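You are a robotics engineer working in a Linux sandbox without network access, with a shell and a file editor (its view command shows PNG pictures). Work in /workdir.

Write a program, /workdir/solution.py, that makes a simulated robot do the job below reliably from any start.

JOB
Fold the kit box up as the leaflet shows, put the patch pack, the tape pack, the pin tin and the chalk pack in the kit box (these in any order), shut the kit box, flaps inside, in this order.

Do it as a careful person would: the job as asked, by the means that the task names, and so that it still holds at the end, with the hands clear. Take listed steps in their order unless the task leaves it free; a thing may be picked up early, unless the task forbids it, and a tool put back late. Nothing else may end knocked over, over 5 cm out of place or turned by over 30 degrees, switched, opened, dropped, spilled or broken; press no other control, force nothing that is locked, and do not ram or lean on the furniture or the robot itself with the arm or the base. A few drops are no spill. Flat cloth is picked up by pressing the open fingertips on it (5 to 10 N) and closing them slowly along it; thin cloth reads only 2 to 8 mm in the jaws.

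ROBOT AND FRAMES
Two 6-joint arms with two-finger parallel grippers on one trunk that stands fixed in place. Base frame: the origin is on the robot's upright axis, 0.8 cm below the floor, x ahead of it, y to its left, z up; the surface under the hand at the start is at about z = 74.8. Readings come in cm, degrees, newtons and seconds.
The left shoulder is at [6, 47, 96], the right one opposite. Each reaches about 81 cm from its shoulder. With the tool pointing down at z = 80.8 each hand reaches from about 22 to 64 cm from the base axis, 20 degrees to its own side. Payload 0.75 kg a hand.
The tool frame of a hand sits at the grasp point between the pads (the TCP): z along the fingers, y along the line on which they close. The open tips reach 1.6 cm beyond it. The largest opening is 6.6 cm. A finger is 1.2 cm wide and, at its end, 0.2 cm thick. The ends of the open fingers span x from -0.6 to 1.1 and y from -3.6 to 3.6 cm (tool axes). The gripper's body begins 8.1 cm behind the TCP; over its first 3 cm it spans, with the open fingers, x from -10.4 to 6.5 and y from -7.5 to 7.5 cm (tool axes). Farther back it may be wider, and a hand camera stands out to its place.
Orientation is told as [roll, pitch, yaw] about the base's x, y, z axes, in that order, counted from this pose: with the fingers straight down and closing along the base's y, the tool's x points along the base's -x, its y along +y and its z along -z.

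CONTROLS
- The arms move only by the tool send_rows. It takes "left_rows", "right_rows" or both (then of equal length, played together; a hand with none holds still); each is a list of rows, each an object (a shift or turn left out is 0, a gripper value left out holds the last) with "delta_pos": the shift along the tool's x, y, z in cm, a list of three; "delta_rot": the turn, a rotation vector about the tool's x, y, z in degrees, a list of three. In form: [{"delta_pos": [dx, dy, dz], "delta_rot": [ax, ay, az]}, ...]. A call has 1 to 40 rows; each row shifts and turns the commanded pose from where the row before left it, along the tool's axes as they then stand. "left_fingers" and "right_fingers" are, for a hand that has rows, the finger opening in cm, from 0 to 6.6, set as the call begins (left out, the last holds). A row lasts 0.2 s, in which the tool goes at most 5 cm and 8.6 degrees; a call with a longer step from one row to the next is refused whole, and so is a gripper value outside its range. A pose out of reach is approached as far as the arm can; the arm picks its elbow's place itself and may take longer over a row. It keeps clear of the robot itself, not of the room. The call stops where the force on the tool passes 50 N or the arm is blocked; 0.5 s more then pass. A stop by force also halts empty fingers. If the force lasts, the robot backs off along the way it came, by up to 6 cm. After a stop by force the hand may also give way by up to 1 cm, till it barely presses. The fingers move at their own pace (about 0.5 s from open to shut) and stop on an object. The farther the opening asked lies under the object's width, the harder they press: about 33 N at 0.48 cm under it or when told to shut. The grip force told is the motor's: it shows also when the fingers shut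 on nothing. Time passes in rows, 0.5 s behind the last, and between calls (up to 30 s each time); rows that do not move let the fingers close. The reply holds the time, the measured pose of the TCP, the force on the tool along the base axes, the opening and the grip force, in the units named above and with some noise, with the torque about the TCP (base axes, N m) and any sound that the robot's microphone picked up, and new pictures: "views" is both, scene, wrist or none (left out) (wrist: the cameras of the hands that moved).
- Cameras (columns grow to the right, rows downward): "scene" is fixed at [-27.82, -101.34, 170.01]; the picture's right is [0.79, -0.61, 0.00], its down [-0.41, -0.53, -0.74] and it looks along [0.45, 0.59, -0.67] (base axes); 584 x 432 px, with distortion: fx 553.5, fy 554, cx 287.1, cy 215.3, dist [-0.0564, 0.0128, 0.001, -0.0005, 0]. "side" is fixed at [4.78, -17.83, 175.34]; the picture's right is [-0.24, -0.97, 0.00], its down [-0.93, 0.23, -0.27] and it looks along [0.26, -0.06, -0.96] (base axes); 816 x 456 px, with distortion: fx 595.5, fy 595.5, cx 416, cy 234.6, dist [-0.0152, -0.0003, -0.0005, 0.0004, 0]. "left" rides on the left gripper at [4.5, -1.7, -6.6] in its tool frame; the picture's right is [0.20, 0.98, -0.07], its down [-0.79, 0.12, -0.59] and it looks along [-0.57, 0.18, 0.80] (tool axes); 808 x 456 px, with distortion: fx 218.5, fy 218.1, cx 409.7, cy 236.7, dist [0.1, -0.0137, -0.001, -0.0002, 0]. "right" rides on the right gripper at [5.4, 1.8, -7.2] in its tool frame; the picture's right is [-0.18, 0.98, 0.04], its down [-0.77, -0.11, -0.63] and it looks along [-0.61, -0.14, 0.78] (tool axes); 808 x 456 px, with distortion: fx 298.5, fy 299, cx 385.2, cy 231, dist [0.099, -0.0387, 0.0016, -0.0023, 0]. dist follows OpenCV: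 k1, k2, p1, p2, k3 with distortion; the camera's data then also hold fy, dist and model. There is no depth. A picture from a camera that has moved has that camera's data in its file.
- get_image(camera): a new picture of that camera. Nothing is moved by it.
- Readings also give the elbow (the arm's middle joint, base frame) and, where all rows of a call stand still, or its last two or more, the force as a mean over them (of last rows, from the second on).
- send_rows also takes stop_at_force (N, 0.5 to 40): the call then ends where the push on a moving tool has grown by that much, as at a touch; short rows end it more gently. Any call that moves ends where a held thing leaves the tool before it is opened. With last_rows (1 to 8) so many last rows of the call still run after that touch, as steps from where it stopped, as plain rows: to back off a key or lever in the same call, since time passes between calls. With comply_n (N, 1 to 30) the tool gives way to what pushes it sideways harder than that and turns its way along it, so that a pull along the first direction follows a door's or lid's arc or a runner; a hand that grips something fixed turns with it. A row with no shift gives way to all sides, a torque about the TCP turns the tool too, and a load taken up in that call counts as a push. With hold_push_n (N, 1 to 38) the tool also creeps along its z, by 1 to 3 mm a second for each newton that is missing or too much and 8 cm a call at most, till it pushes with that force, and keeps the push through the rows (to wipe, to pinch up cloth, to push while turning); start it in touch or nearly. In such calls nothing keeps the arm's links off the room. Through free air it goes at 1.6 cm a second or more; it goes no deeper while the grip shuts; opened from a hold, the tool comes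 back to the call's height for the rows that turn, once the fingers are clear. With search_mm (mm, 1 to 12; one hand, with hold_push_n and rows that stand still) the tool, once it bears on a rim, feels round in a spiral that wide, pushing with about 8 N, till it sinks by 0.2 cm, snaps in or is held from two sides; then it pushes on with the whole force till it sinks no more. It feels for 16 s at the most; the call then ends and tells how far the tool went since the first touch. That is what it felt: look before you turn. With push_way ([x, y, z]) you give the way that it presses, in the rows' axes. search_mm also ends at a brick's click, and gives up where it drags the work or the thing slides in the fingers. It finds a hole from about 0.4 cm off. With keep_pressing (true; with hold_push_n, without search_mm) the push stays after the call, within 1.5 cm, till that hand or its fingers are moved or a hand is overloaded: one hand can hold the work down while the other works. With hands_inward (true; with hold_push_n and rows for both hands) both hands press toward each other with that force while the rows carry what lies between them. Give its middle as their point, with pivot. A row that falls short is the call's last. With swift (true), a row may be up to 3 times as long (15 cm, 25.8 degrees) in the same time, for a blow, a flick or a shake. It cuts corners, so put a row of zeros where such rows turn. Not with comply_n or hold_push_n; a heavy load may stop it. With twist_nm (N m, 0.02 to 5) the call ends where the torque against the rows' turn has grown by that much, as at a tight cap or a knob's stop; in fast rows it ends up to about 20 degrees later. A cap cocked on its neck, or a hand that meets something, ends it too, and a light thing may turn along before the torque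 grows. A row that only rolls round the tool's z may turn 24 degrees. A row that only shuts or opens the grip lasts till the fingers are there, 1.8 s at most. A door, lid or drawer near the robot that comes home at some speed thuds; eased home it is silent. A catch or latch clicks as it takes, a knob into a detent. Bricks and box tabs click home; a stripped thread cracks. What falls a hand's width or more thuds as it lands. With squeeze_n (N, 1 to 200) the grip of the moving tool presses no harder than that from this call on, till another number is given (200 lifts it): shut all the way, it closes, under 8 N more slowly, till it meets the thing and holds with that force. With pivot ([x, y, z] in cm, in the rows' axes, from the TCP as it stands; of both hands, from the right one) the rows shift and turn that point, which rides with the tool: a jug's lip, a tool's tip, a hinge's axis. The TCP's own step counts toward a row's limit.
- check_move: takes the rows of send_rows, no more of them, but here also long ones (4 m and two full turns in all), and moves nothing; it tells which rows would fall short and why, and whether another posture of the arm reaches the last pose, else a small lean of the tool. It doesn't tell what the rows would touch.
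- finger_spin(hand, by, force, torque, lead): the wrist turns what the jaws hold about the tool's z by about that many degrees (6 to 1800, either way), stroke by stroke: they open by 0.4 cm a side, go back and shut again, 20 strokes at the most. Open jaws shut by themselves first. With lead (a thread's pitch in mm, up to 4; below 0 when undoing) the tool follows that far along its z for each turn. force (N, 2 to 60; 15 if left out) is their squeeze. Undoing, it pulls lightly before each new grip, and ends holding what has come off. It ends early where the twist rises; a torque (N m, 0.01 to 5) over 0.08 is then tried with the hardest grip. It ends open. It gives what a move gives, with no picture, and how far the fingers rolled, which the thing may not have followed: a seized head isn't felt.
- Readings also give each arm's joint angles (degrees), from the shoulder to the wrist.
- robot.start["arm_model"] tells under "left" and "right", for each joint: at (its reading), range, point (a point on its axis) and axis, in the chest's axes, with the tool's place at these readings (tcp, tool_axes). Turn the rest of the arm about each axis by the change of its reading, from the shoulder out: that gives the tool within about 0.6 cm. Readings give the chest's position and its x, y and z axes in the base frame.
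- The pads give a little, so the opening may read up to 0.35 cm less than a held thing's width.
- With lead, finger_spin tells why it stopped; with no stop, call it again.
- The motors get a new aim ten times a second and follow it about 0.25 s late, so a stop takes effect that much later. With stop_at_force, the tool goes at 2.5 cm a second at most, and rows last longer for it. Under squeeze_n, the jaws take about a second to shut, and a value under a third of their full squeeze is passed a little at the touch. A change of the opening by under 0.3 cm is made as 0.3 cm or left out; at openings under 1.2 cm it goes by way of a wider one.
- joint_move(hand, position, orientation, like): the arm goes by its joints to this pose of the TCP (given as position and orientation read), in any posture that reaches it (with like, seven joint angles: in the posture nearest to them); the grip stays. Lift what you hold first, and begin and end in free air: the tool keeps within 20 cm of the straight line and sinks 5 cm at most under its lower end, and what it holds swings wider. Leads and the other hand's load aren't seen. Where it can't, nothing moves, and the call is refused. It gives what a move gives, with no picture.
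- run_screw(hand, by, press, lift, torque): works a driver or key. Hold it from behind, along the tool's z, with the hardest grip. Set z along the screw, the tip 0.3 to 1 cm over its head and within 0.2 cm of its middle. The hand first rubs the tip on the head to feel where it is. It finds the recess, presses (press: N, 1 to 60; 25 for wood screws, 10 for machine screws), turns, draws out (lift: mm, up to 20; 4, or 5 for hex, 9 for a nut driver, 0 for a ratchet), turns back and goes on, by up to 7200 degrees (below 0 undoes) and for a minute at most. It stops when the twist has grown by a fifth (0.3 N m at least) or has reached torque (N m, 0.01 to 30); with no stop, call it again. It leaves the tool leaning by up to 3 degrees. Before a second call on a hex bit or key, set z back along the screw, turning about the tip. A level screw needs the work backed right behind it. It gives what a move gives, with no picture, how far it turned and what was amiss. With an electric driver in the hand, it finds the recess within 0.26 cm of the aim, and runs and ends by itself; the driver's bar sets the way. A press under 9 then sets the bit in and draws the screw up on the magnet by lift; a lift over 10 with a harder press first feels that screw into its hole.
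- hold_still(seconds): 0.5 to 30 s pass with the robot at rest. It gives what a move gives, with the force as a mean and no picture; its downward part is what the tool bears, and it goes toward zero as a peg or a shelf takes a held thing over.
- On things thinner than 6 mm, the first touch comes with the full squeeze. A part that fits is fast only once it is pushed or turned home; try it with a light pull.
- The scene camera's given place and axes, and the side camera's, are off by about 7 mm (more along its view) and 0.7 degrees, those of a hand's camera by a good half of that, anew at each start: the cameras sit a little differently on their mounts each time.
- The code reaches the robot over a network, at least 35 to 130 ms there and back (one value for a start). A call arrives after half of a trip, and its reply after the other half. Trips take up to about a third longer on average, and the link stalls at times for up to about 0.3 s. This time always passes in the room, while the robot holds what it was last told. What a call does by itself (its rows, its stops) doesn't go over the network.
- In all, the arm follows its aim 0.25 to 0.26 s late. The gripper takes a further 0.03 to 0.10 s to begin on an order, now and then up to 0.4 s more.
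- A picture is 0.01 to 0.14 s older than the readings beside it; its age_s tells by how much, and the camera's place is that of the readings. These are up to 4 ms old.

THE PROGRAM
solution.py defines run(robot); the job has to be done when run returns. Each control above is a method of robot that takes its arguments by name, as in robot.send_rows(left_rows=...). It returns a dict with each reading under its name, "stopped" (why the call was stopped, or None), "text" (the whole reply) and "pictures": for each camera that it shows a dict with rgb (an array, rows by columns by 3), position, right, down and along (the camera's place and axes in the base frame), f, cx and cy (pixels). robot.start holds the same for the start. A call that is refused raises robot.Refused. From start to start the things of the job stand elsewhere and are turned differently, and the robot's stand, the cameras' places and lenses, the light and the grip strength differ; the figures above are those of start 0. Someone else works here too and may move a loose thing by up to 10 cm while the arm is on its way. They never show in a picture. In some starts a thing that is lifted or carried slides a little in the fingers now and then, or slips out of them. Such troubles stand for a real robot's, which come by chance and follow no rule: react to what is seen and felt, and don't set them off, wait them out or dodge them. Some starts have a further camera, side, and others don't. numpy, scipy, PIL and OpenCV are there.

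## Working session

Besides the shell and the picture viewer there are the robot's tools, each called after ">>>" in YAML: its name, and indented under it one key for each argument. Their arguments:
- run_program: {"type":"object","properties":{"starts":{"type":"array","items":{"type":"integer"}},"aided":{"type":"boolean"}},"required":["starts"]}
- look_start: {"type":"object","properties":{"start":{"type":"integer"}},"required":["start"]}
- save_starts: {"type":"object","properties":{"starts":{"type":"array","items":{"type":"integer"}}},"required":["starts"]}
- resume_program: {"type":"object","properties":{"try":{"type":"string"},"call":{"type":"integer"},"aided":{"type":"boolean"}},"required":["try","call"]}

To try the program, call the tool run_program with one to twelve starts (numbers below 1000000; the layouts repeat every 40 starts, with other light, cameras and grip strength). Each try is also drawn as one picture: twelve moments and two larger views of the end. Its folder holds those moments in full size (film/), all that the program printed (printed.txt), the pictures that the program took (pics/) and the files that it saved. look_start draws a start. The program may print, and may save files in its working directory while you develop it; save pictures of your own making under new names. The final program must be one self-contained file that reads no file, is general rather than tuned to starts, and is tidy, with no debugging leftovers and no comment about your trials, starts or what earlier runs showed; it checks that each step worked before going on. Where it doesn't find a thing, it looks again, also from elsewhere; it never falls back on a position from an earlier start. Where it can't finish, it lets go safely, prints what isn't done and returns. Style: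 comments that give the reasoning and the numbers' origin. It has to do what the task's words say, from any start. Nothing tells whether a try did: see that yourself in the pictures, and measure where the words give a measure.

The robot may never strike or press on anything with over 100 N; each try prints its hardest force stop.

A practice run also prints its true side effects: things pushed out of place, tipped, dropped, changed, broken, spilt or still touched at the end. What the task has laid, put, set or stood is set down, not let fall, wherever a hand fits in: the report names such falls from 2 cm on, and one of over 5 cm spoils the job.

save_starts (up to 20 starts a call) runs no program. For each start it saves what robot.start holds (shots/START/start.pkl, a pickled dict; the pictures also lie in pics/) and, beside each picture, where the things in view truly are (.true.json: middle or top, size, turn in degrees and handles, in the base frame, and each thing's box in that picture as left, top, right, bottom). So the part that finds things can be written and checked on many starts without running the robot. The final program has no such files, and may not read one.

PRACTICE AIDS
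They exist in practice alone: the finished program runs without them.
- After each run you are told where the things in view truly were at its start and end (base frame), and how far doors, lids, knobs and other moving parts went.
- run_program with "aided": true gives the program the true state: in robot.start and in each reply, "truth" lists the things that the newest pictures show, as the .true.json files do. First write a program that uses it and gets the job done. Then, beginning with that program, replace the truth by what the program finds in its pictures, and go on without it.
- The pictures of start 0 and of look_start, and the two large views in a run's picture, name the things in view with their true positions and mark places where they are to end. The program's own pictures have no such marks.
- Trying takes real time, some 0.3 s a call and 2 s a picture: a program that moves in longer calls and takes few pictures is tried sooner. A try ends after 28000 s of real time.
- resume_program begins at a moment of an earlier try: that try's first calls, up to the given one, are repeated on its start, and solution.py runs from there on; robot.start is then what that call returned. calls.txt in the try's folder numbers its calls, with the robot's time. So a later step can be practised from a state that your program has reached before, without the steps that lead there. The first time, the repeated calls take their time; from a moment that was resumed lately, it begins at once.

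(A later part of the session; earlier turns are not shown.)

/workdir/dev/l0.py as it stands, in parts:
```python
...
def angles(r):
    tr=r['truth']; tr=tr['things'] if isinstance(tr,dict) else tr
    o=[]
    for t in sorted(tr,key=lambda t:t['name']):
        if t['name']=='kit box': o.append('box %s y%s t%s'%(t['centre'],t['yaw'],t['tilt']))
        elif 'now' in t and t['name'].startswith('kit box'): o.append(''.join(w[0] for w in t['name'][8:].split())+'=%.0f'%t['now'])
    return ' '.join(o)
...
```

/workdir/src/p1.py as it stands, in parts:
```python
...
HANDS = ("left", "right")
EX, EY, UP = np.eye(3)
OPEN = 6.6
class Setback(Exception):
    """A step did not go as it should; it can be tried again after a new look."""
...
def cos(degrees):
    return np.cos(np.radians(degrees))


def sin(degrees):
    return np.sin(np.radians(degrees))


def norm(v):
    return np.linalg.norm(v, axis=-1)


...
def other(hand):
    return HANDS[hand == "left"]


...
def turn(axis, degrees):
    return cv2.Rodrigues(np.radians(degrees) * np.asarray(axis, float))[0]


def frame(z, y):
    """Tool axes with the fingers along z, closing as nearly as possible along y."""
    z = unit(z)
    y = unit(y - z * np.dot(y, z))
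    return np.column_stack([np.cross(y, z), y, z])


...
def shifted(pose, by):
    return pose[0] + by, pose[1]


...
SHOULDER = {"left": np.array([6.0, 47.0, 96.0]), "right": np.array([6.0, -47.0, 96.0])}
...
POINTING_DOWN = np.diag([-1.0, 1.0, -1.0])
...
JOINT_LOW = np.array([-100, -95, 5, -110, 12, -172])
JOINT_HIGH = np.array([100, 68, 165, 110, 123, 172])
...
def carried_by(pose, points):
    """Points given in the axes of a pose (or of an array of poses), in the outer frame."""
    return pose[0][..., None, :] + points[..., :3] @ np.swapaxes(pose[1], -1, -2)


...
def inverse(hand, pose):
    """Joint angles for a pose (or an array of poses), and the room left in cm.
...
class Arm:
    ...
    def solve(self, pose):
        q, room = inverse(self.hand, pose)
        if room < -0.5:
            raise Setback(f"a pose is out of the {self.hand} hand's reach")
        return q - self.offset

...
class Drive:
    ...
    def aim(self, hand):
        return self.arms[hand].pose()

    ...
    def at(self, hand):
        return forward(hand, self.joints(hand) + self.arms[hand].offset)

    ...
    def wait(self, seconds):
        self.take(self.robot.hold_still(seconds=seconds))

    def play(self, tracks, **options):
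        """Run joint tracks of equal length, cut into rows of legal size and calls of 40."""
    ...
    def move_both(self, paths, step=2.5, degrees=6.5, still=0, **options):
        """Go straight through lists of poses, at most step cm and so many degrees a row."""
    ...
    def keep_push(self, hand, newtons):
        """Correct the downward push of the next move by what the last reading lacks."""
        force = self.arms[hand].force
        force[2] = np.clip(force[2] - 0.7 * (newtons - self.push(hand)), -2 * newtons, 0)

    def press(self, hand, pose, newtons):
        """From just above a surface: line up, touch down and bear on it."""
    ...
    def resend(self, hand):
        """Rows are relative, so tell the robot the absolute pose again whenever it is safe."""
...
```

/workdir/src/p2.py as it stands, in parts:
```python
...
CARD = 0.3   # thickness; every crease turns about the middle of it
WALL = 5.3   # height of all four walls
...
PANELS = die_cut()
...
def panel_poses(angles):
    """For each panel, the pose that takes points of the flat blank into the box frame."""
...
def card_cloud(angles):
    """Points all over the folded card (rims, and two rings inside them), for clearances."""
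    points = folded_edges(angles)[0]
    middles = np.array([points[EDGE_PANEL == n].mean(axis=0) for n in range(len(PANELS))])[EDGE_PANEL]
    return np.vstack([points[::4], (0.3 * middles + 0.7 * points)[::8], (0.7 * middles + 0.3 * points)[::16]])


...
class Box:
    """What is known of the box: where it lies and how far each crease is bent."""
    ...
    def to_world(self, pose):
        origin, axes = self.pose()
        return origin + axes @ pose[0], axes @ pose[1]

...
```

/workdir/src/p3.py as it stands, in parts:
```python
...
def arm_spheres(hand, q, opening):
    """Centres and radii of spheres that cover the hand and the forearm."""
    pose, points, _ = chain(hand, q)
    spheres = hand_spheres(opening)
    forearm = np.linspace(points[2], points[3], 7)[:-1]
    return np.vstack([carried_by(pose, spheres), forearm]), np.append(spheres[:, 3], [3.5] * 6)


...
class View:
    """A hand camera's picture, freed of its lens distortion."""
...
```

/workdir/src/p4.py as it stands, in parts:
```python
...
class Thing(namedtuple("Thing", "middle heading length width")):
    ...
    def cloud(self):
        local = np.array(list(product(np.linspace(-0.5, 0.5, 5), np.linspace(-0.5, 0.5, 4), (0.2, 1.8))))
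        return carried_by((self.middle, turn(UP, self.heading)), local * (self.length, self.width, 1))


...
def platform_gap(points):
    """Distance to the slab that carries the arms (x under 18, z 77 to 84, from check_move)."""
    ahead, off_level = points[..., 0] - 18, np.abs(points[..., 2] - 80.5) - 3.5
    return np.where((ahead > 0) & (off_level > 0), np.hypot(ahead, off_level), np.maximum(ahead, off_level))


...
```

```bash
cd /workdir && cat > src/p5.py <<'EOF'
class Scene:
    """All that is known of the table and of what lies on it."""

    def __init__(self):
        self.box = Box(table=74.5)   # the task's figure; calibration finds the true height
        self.things = {}
        self.room = None

    def card_and_things(self, without=None):
        clouds = [thing.cloud() for name, thing in self.things.items() if name != without]
        return cKDTree(np.vstack(clouds + [carried_by(self.box.pose(), card_cloud(self.box.angles))]))

    def gap(self, centres, radii):
        gaps = [platform_gap(centres), centres[:, 2] - self.box.table]
        if self.room:
            gaps += [self.room.gap(centres), self.card_and_things().query(centres)[0]]
        return (np.min(gaps, axis=0) - radii).min()


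# ---------------------------------------------------------------- moving about

def bearing_from(hand, point):
    away = point - SHOULDER[hand]
    return np.degrees(np.arctan2(away[1], away[0]))


def leaning(bearing, tilt, heading):
    """Tool axes with the fingers tilted towards `bearing` and the camera facing `heading`."""
    return turn([sin(bearing), -cos(bearing), 0], tilt) @ turn(UP, heading) @ POINTING_DOWN


def spheres_gap(a, b):
    return (norm(a[0][:, None] - b[0]) - a[1][:, None] - b[1]).min()


class Pilot:
    """Takes the hands through free air and points their cameras."""

    # Drawn in above the robot's platform, out of the other hand's way and sight.
    REST = {"left": (np.array([27.0, 38, 104]), POINTING_DOWN),
            "right": (np.array([27.0, -42, 104]), POINTING_DOWN)}

    def __init__(self, drive, scene):
        self.drive, self.scene = drive, scene
        self.at_work = set()   # hands that must not be sent out of the way

    def gap(self, hand, track, opening, alone=False):
        """The least room that the arm has along a joint track; an idle hand gets a wider berth."""
        second = self.drive.arms[other(hand)]
        spheres = [np.concatenate(part) for part in zip(*(
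            arm_spheres(hand, q + self.drive.arms[hand].offset, opening) for q in track))]
        beside = arm_spheres(second.hand, second.q + second.offset, self.drive.opening(second.hand))
        between = spheres_gap(spheres, beside) - 2.5 * (second.hand not in self.at_work)
        return min(self.scene.gap(*spheres), np.inf if alone else between)

    def route(self, hand, pose, opening):
        """The lowest clear joint track to a pose, and its gap; leaning the upper arm back lifts it."""
        start, goal = self.drive.arms[hand].q, self.drive.arms[hand].solve(pose)
        wanted = min(2.5, self.gap(hand, [start, goal], opening) - 0.2)
        routes = []
        for lean, draw in ((0, 0), (7, 0), (9, 5), (15, 0), (20, 12), (28, 0), (38, 22), (50, 15)):
            lift = np.radians([0, -lean, draw, 0, 0, 0])
            lifted = [np.clip(q + lift, np.radians(JOINT_LOW - 2), np.radians(JOINT_HIGH + 2)) for q in (start, goal)]
            corners = [start] + lifted * (lean > 0) + [goal]
            track = [a + (b - a) * t for a, b in zip(corners, corners[1:])
                     for t in np.linspace(0, 1, 2 + int(np.degrees(norm((b - a) * [2, 2, 2, 1, 1, 1])) / 8))[1:]]
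            routes.append((self.gap(hand, track, opening), track))
            if routes[-1][0] >= wanted:
                break
        return max(routes, key=lambda route: route[0])

    def travel(self, hand, pose, fingers=None):
        widest = max(self.drive.opening(hand), fingers or 0)
        gap, track = self.route(hand, pose, widest)
        blocked_by_other = gap < min(1, self.gap(hand, track, widest, alone=True))
        if blocked_by_other and pose is not self.REST[hand] and other(hand) not in self.at_work:
            self.park(other(hand))
            gap, track = self.route(hand, pose, widest)
        if gap < min(0, self.gap(hand, [self.drive.arms[hand].q], widest)) - 0.6:
            raise Setback(f"the {hand} hand has no free way")
        self.drive.play({hand: track + track[-1:]}, **({} if fingers is None else {hand + "_fingers": fingers}))

    def park(self, hand):
        if norm(self.drive.aim(hand)[0] - self.REST[hand][0]) > 4:
            self.travel(hand, self.REST[hand])

    def view_from(self, hand, pose, fingers=OPEN):
        self.travel(hand, pose, float(fingers))
        self.drive.resend(hand)
        self.drive.move(hand, views="wrist")
        return View(self.drive, hand)

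    def viewpoints(self, hand, target, seen_at):
        """Free poses that have a target at one of the given points of the tool frame."""
        bearing, found = bearing_from(hand, target), []
        for point, tilt, swing, heading in product(seen_at, (0, 18, 35, 50), (0, 50, -50), range(-180, 180, 30)):
            axes = leaning(bearing + swing, tilt, heading)
            pose = target - axes @ point, axes
            q, room = inverse(hand, pose)
            looks_down = (axes @ self.drive.arms[hand].mount[1])[2, 2] < -cos(75)
            if (tilt or not swing) and looks_down and room > 1 and self.gap(hand, [q], OPEN, alone=True) > 3:
                found.append(pose)
        return found


def most_varied(hand, poses, count):
    """So many of the poses that differ most in their joint angles, sorted by wrist roll."""
    joints = np.reshape([inverse(hand, pose)[0] for pose in poses], (-1, 6)) * [2, 2, 2, 1.5, 2, 1]
    chosen = [0][:len(poses)]
    while len(chosen) < min(count, len(poses)):
        chosen.append(norm(joints[:, None] - joints[chosen]).min(axis=1).argmax())
    return [poses[i] for i in sorted(chosen, key=lambda i: joints[i, 5])]


EOF
cat > src/p6.py <<'EOF'
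# ---------------------------------------------------------------- the folding steps
# All poses in this part are in the box frame.

# One hand's share in a step: the poses that it goes through, and what they were made from.
Part = namedtuple("Part", "hand choice poses opening")


def bent(out, degrees):
    """The direction of a panel that lay towards `out` and is bent up by so many degrees."""
    return out * cos(degrees) + UP * sin(degrees)


def slanted(tilt, roll):
    """Tool axes with the fingers tilted towards +Y; at roll 0 they close along X."""
    return turn(EX, tilt) @ turn(UP, roll) @ frame(-UP, EX)


def on_panel(angles, name, point):
    """Where a point, given on the flat blank, is when that panel is folded."""
    origin, axes = panel_poses(angles)[name]
    return origin + axes @ point


def holding_down(hand, y, tilts):
    """The ways for a shut hand to pin the flat card; a tilted fingertip stands on its corner."""
    axes = [slanted(tilt, roll) for tilt, roll in product(tilts, (0, 90, 180, 270))]
    return [Part(hand, None, [(EY * y + UP * (CARD + 0.5 * abs(a[2, 0])), a)], 0) for a in axes]


class Step:
    """A step of the leaflet.

    `peak` holds the angles to which it bends its creases, `result` those that they
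    spring back to, and `least` those that the next steps can do with.
    """
    name, peak, result, least = "", {}, {}, {}
    rounds = 1   # how often it has to be done when all goes well

    def roles(self, angles):
        """For each hand that is needed, the parts that it could play."""
        raise NotImplementedError

    def shortfall(self, angles):
        return max(least - angles[name] for name, least in self.least.items())


class Crease(Step):
    """One finger pins the card inside the crease while the other draws the panel's edge over it.

    The jaws span little more than the panel, so this takes several rounds: the
    steeper the panel stands, the farther inside the first finger can be set.
    """
    rounds = 3

    def __init__(self, panel, middle, peak, least):
        self.name, self.panel = f"folding up the {panel}", panel
        self.peak, self.result, self.least = {panel: peak}, {panel: 0.6 * peak}, {panel: least}
        _, self.out, at, self.width, _ = PANELS[panel]
        self.crease = self.out * at + EY * middle

    def pose(self, flip, inset, tilt, opening):
        across = bent(self.out, tilt)
        pinned = self.crease - self.out * inset + UP * 0.25
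        return pinned + across * opening / 2, frame(-bent(self.out, tilt + 90), flip * across)

    def roles(self, angles):
        first = 6.2 - self.width
        stages = (first, 0, OPEN), (first, 50, OPEN), (3.2, 0, OPEN), (3.2, 45, 2.5)
        return [[Part(hand, flip, [self.pose(flip, *stage) for stage in stages], OPEN)
                 for hand, flip in product(HANDS, (1, -1))]]

    def run(self, job, part):
        start = job.box.angles[self.panel]
        if start < 17:
            self.lever(job, part.hand, part.choice)
        else:
            self.draw_over(job, part.hand, part.choice, start)

    def lever(self, job, hand, flip):
        """Nothing gets under a flat panel: squeeze against its edge and tip the hand."""
        drive, inset = job.drive, 6.2 - self.width   # leaves the outer finger 4 mm beyond the edge
        job.press(hand, self.pose(flip, inset, -2.5, OPEN), OPEN, 25)
        drive.move(hand, fingers=0, squeeze_n=10, still=5)
        job.move(hand, self.pose(flip, inset + 0.15, -1.5, drive.opening(hand)), still=2)
        for tilt in range(10, 51, 10):
            drive.keep_push(hand, 25)
            job.move(hand, *[self.pose(flip, inset + 0.15, t, drive.opening(hand))
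                             for t in np.linspace(tilt - 7.5, tilt, 4)])
            if drive.opening(hand) < self.width - 1:
                raise Setback("the panel's edge slipped off the finger")
        drive.wait(5)
        drive.arms[hand].force *= 0.4
        job.move(hand, self.pose(flip, inset, 50, OPEN), fingers=OPEN, still=2)
        job.move(hand, *[self.pose(flip, inset, tilt, OPEN) for tilt in range(45, -1, -5)])

    def strokes(self, start, inset):
        """Tilts and openings at which the panel's edge stays on one spot of the outer pad."""
        on_pad, strokes = self.width * sin(start) - 0.1, [(0, inset + self.width * cos(start))]
        for angle in np.linspace(start, self.peak[self.panel], 9)[1:]:
            edge = self.out * inset + bent(self.out, angle) * self.width
            rolling = np.degrees(np.arctan2(edge[2], edge @ self.out) - np.arcsin(min(on_pad / norm(edge), 1)))
            if rolling > 48 and angle < 103:   # the hand can tip no farther, and the edge would jam
                break
            tilt = min(max(rolling, angle - 85, strokes[-1][0]), strokes[-1][0] + 12, 45)
            strokes.append((tilt, max(edge @ bent(self.out, tilt), inset * sin(angle) / sin(angle - tilt))))
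        return strokes

    def draw_over(self, job, hand, flip, start):
        inset = min(6.1 - self.width * cos(start), 4.3)
        strokes = self.strokes(start, inset)
        job.press(hand, self.pose(flip, inset, 0, OPEN), OPEN, 26)
        for tilt, opening in strokes:   # the jaws only push when asked for less than is between them
            job.drive.keep_push(hand, 26)
            job.move(hand, self.pose(flip, inset, tilt, opening - 0.2), fingers=opening - 0.4, squeeze_n=9, degrees=3)
        job.drive.wait(8)
        for tilt, opening in strokes[-3::-2]:   # ease it back, or it would fling the blank about
            job.drive.keep_push(hand, 18)
            job.move(hand, self.pose(flip, inset, tilt, opening), fingers=opening)


class Ear(Step):
    """Shut fingers sweep an ear round its upright crease while the other hand pins the blank."""

    def __init__(self, side, end):
        self.panel = f"{side} {end} ear"
        self.name = f"turning in the {self.panel}"
        self.peak, self.result, self.least = {self.panel: 160}, {self.panel: 93}, {self.panel: 85}
        self.x, self.y = (1 if side == "far" else -1), (1 if end == "front" else -1)

    def pose(self, angles, axes, angle):
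        """The fingertips 2 cm up the ear, 4.2 cm out along it and a finger's thickness behind it."""
        return on_panel({**angles, self.panel: angle}, self.panel, (10.7 * self.x, 12 * self.y, -0.8)), axes

    def roles(self, angles):
        if self.y > 0:
            holds, hand, tilts = holding_down("right", -10.5, (10, 30)), "left", (-12, -28)
        else:
            holds, hand, tilts = holding_down("left", 7, (-15, -30, -40)), "right", (12, 28)
        slants = [slanted(tilt, roll) for tilt, roll in product(tilts, (0, 180))]
        return [holds, [Part(hand, axes, [self.pose(angles, axes, a) for a in (-20, 45, 100, 160)], 0)
                        for axes in slants]]

    def run(self, job, hold, push):
        job.press(hold.hand, hold.poses[0], 0, 15)
        sweep = np.linspace(min(job.box.angles[self.panel], 85) - 25, self.peak[self.panel], 16)
        poses = [self.pose(job.box.angles, push.choice, angle) for angle in sweep]
        job.approach(push.hand, poses[0], 0)
        job.move(push.hand, *poses, step=1)
        job.drive.wait(9)
        job.move(push.hand, *[self.pose(job.box.angles, push.choice, angle) for angle in range(150, 60, -10)])


class LiftFront(Step):
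    """Lift the front wall by the standing inner wall, so that a finger will fit under it."""
    name = "lifting the front wall"
    peak, result, least = {"front": 62}, {"front": 33}, {"front": 20}

    @staticmethod
    def pose(flip, front):
        upright = 78 + 0.4 * front   # the soft inner crease gives, so the hand need not turn fully
        root = EY * 8.16 + UP * CARD / 2 + bent(EY, front) * 5.98
        return root + bent(EY, upright) * 1.5, frame(-bent(EY, upright), flip * EY)

    def roles(self, angles):
        return [holding_down("right", -3.5, (28, 38)),
                [Part("left", flip, [self.pose(flip, a) for a in (0, 62)], 3) for flip in (1, -1)]]

    def run(self, job, hold, lift):
        job.press("right", hold.poses[0], 0, 22)
        arc = [self.pose(lift.choice, a) for a in np.linspace(job.box.angles["front"], self.peak["front"], 12)]
        job.approach("left", arc[0], 4.5)
        job.pinch("left", arc[0], 12)
        job.move("left", *arc)
        job.drive.wait(8)
        job.move("left", *[self.pose(lift.choice, a) for a in (55, 48, 41, 34)])
        job.drive.move("left", fingers=4.5, still=2)


class RollFront(Step):
    """Roll the front wall over the ears till its tabs click into the floor.

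    The left hand's jaws are a fork: the outer finger stands the wall up and backs it,
    the inner one draws the inner wall over and down.
    """
    name = "locking the front wall"
    result = peak = dict.fromkeys(
        ("front", "rim", "inner", "far side", "near side", "far front ear", "near front ear"), 90)
    least = {"front": 80}
    # Height of the outer fingertip, tilt and opening that keep the inner wall in the fork.
    OVER = ((3.8, 45, 4.6), (3.6, 30, 4.2), (3.4, 22, 4.0), (3.2, 15, 3.7), (3.0, 5, 3.4),
            (2.5, 0, 2.8), (1.5, 0, 2.4), (1.5, 0, 1.6))

    @staticmethod
    def fork(flip, y, z, tilt, opening):
        return EY * y + UP * z - bent(EY, -tilt) * opening / 2, frame(-bent(EY, 90 - tilt), flip * EY)

    def roles(self, angles):
        stages = (16, 1, 40, OPEN), (8.3, 4.3, 45, OPEN), (8.5, 2.5, 0, 2.8)
        return [holding_down("right", -3.5, (28, 38)),
                [Part("left", flip, [self.fork(flip, *stage) for stage in stages], 4) for flip in (1, -1)]]

    def run(self, job, hold, roll):
        drive, flip = job.drive, roll.choice
        job.press("right", hold.poses[0], 0, 22)
        job.approach("left", self.fork(flip, 16.5, 4, 25, OPEN), OPEN)
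        job.move("left", self.fork(flip, 16, 3.5, 30, OPEN), self.fork(flip, 14.8, 0.9, 35, OPEN))
        arc = [EY * 8.31 + UP * CARD / 2 + bent(EY, angle) * 4.2 for angle in (10, 25, 40, 55, 70, 90)]
        job.move("left", *[self.fork(flip, y, z, tilt, OPEN)
                           for (_, y, z), tilt in zip(arc, (35, 37, 41, 45, 45, 45))], step=0.6, squeeze_n=200)
        for z, tilt, opening in self.OVER:
            job.move("left", self.fork(flip, 8.5, z, tilt, opening), fingers=opening, step=0.4, degrees=3, still=2)
            for _ in range(3 if opening < 3 else 9):   # it creeps over the ears' top edges
                if drive.at("left")[0][2] - drive.aim("left")[0][2] < 0.65:
                    break
                drive.wait(5)
        job.move("left", self.fork(flip, 8.5, 1.5, 0, 1), fingers=0, still=4)
        drive.wait(6)
        self.push_home(job)

    @staticmethod
    def push_home(job):
        """Bear down on the pinched walls and ease the grip, till the inner one slides into its slots."""
        drive, clicks = job.drive, job.drive.clicks
        for push, squeeze in [(15, 30), (25, 30), (35, 24)] + [(40, s) for s in (20, 16, 14, 12, 12, 11, 10, 9, 8)]:
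            drive.keep_push("left", push)
            drive.move("left", fingers=0, squeeze_n=squeeze, still=2)
            drive.wait(3)
            if drive.clicks >= clicks + 2 or drive.at("left")[0][2] < job.box.table + 0.7:
                break
        drive.arms["left"].force = np.zeros(3)
        drive.move("left", drive.at("left"))
        drive.move("left", fingers=3, still=2)


class SeatFront(Step):
    """Press on the front wall's rim with both fingertips: it seats the tabs fully."""
    name = "seating the front wall"
    least = {"front": 80}

    def roles(self, angles):
        return [[Part("left", None, [(np.array([0, 7.0, 5.9]), slanted(-45, roll))], OPEN) for roll in (0, 180)]]

    def run(self, job, part):
        job.press("left", part.poses[0], OPEN, 15)
        for push in (25, 34, 34):
            job.drive.keep_push("left", push)
            job.drive.move("left", still=2)
            job.drive.wait(3)


def on_lid(back, total, along, inside, x=0.0):
    """A point so far along the lid and off its inner face; total = back wall's angle + lid's."""
    crease = np.array([x, -8.16, CARD / 2]) + bent(-EY, back) * WALL
    return crease + bent(-EY, total) * along + bent(-EY, total + 90) * inside


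class RaiseLid(Step):
    """Stand the back wall and the lid up by the tuck flap, then break in the lid's crease."""
    name = "raising the back wall and the lid"
    peak, result = {"back": 90, "lid": 22}, {"back": 42, "lid": 26}

    @staticmethod
    def pose(choice, back, total):
        flip, lean = choice
        tuck = bent(-EY, 92 + lean * total / 110)   # the tuck's crease opens as the lid comes up
        return on_lid(back, total, 15.3, 0) + tuck * 1.6, frame(-tuck, flip * EY)

    def roles(self, angles):
        return [holding_down("left", 1.5, (-30, -38)),
                [Part("right", choice, [self.pose(choice, *at) for at in ((0, 0), (50, 55), (90, 112))], 3)
                 for choice in product((1, -1), (25, 10, -5))]]

    def shortfall(self, angles):
        return 52 - angles["back"] - angles["lid"]

    def run(self, job, hold, lift):
        job.press("left", hold.poses[0], 0, 20)
        start = np.cumsum([job.box.angles["back"], job.box.angles["lid"]])
        job.approach("right", self.pose(lift.choice, *start), 4.5)
        job.pinch("right", self.pose(lift.choice, *start), 12)
        for goal, seconds in (((80, 88), 0.5), ((92, 114), 9), ((58, 110), 8), ((44, 70), 0.5)):
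            job.move("right", *[self.pose(lift.choice, *at) for at in np.linspace(start, goal, 10)], step=1)
            job.drive.wait(seconds)
            start = goal
        job.drive.move("right", fingers=OPEN, still=2)


class WingsIn(Step):
    """Both hands squeeze the wings in and lower the lid till the side walls hold them."""
    name = "bringing the lid's wings inside"
    result = {"back": 88, "lid": 62, "far wing": 88, "near wing": 88}
    peak = {**result, "lid": 67}

    @staticmethod
    def pose(side, choice, back, total, x, inside):
        tilt, flip = choice
        return (on_lid(back, total, 10, inside, side * x),
                frame(turn(EX, side * tilt) @ bent(-side * EX, -65), flip * np.array([side, 0.15, 0])))

    def roles(self, angles):
        stages = (42, 68, 15, -1), (42, 68, 7.9, 2.9), (90, 155, 7.9, 2.9), (90, 155, 12, 2.9)
        return [[Part(hand, (side, choice), [self.pose(side, choice, *stage) for stage in stages], 0)
                 for choice in product((20, 0), (1, -1))] for hand, side in (("right", 1), ("left", -1))]

    def shortfall(self, angles):
        return max(125 - angles["back"] - angles["lid"], 72 - angles["back"])

    def run(self, job, *parts):
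        def move(*stages):
            job.drive.move_both({part.hand: [job.box.to_world(self.pose(*part.choice, *stage)) for stage in stages]
                                 for part in parts}, step=0.8)

        back, total = np.cumsum([job.box.angles["back"], job.box.angles["lid"]])
        for part in parts:
            job.approach(part.hand, self.pose(*part.choice, back, total, 15, -1), 0, height=2)
        move(*[(back, total, x, inside) for x, inside in ((14, -1), (12, 2.5), (7.9, 2.9))])
        move(*[(*at, 7.9, 2.9) for at in ((62, 95), (75, 110), (88, 125), (90, 135), (90, 145), (90, 155))
               if at[1] > total])
        job.drive.wait(8)
        move((90, 155, 12, 2.9))


class Shut(Step):
    """The right hand lowers the lid while the left bends the tuck flap in past the front wall."""
    name = "shutting the lid"
    result = peak = {"back": 90, "lid": 90}
    least = {"lid": 85}

    @staticmethod
    def on_top(axes, total):
        return on_lid(90, total, 9, -0.3), axes

    @staticmethod
    def on_tuck(axes, total, tuck):
        return on_lid(90, total, 15.85 + 2.3 * cos(tuck), 2.3 * sin(tuck)), axes

    def roles(self, angles):
        tops = [slanted(tilt, roll) for tilt, roll in product((20, 35), (0, 70, 110, 180, 250, 290))]
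        return [[Part("right", axes, [self.on_top(axes, total) for total in (140, 182)], 0) for axes in tops],
                [Part("left", axes, [self.on_tuck(axes, 158, 60), self.on_tuck(axes, 168, 108)], 3)
                 for axes in (slanted(-55, 180), slanted(-55, 0))]]

    def shortfall(self, angles):
        return 175 - angles["back"] - angles["lid"]

    def run(self, job, top, tuck):
        start = min(job.box.angles["back"] + job.box.angles["lid"], 158)
        job.approach("right", self.on_top(top.choice, start - 6), 0, height=4)
        job.move("right", self.on_top(top.choice, start - 6))
        job.move("right", self.on_top(top.choice, 158), step=0.4)
        job.approach("left", shifted(self.on_tuck(tuck.choice, 158, 80), EY * 5), 3, height=3)
        job.move("left", *[self.on_tuck(tuck.choice, 158, angle) for angle in (70, 112)], step=1)
        job.drive.move_both({"left": [job.box.to_world(self.on_tuck(tuck.choice, 168, 108))],
                             "right": [job.box.to_world(self.on_top(top.choice, 168))]}, step=0.4)
        job.move("left", shifted(self.on_tuck(tuck.choice, 168, 108), EY * 7 + UP * 6))
        job.move("right", *[self.on_top(top.choice, total) for total in (174, 180, 184)], step=0.3)
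        job.drive.keep_push("right", 10)
        job.drive.move("right")
        job.drive.wait(12)


EOF
```

```text
(no output)
```

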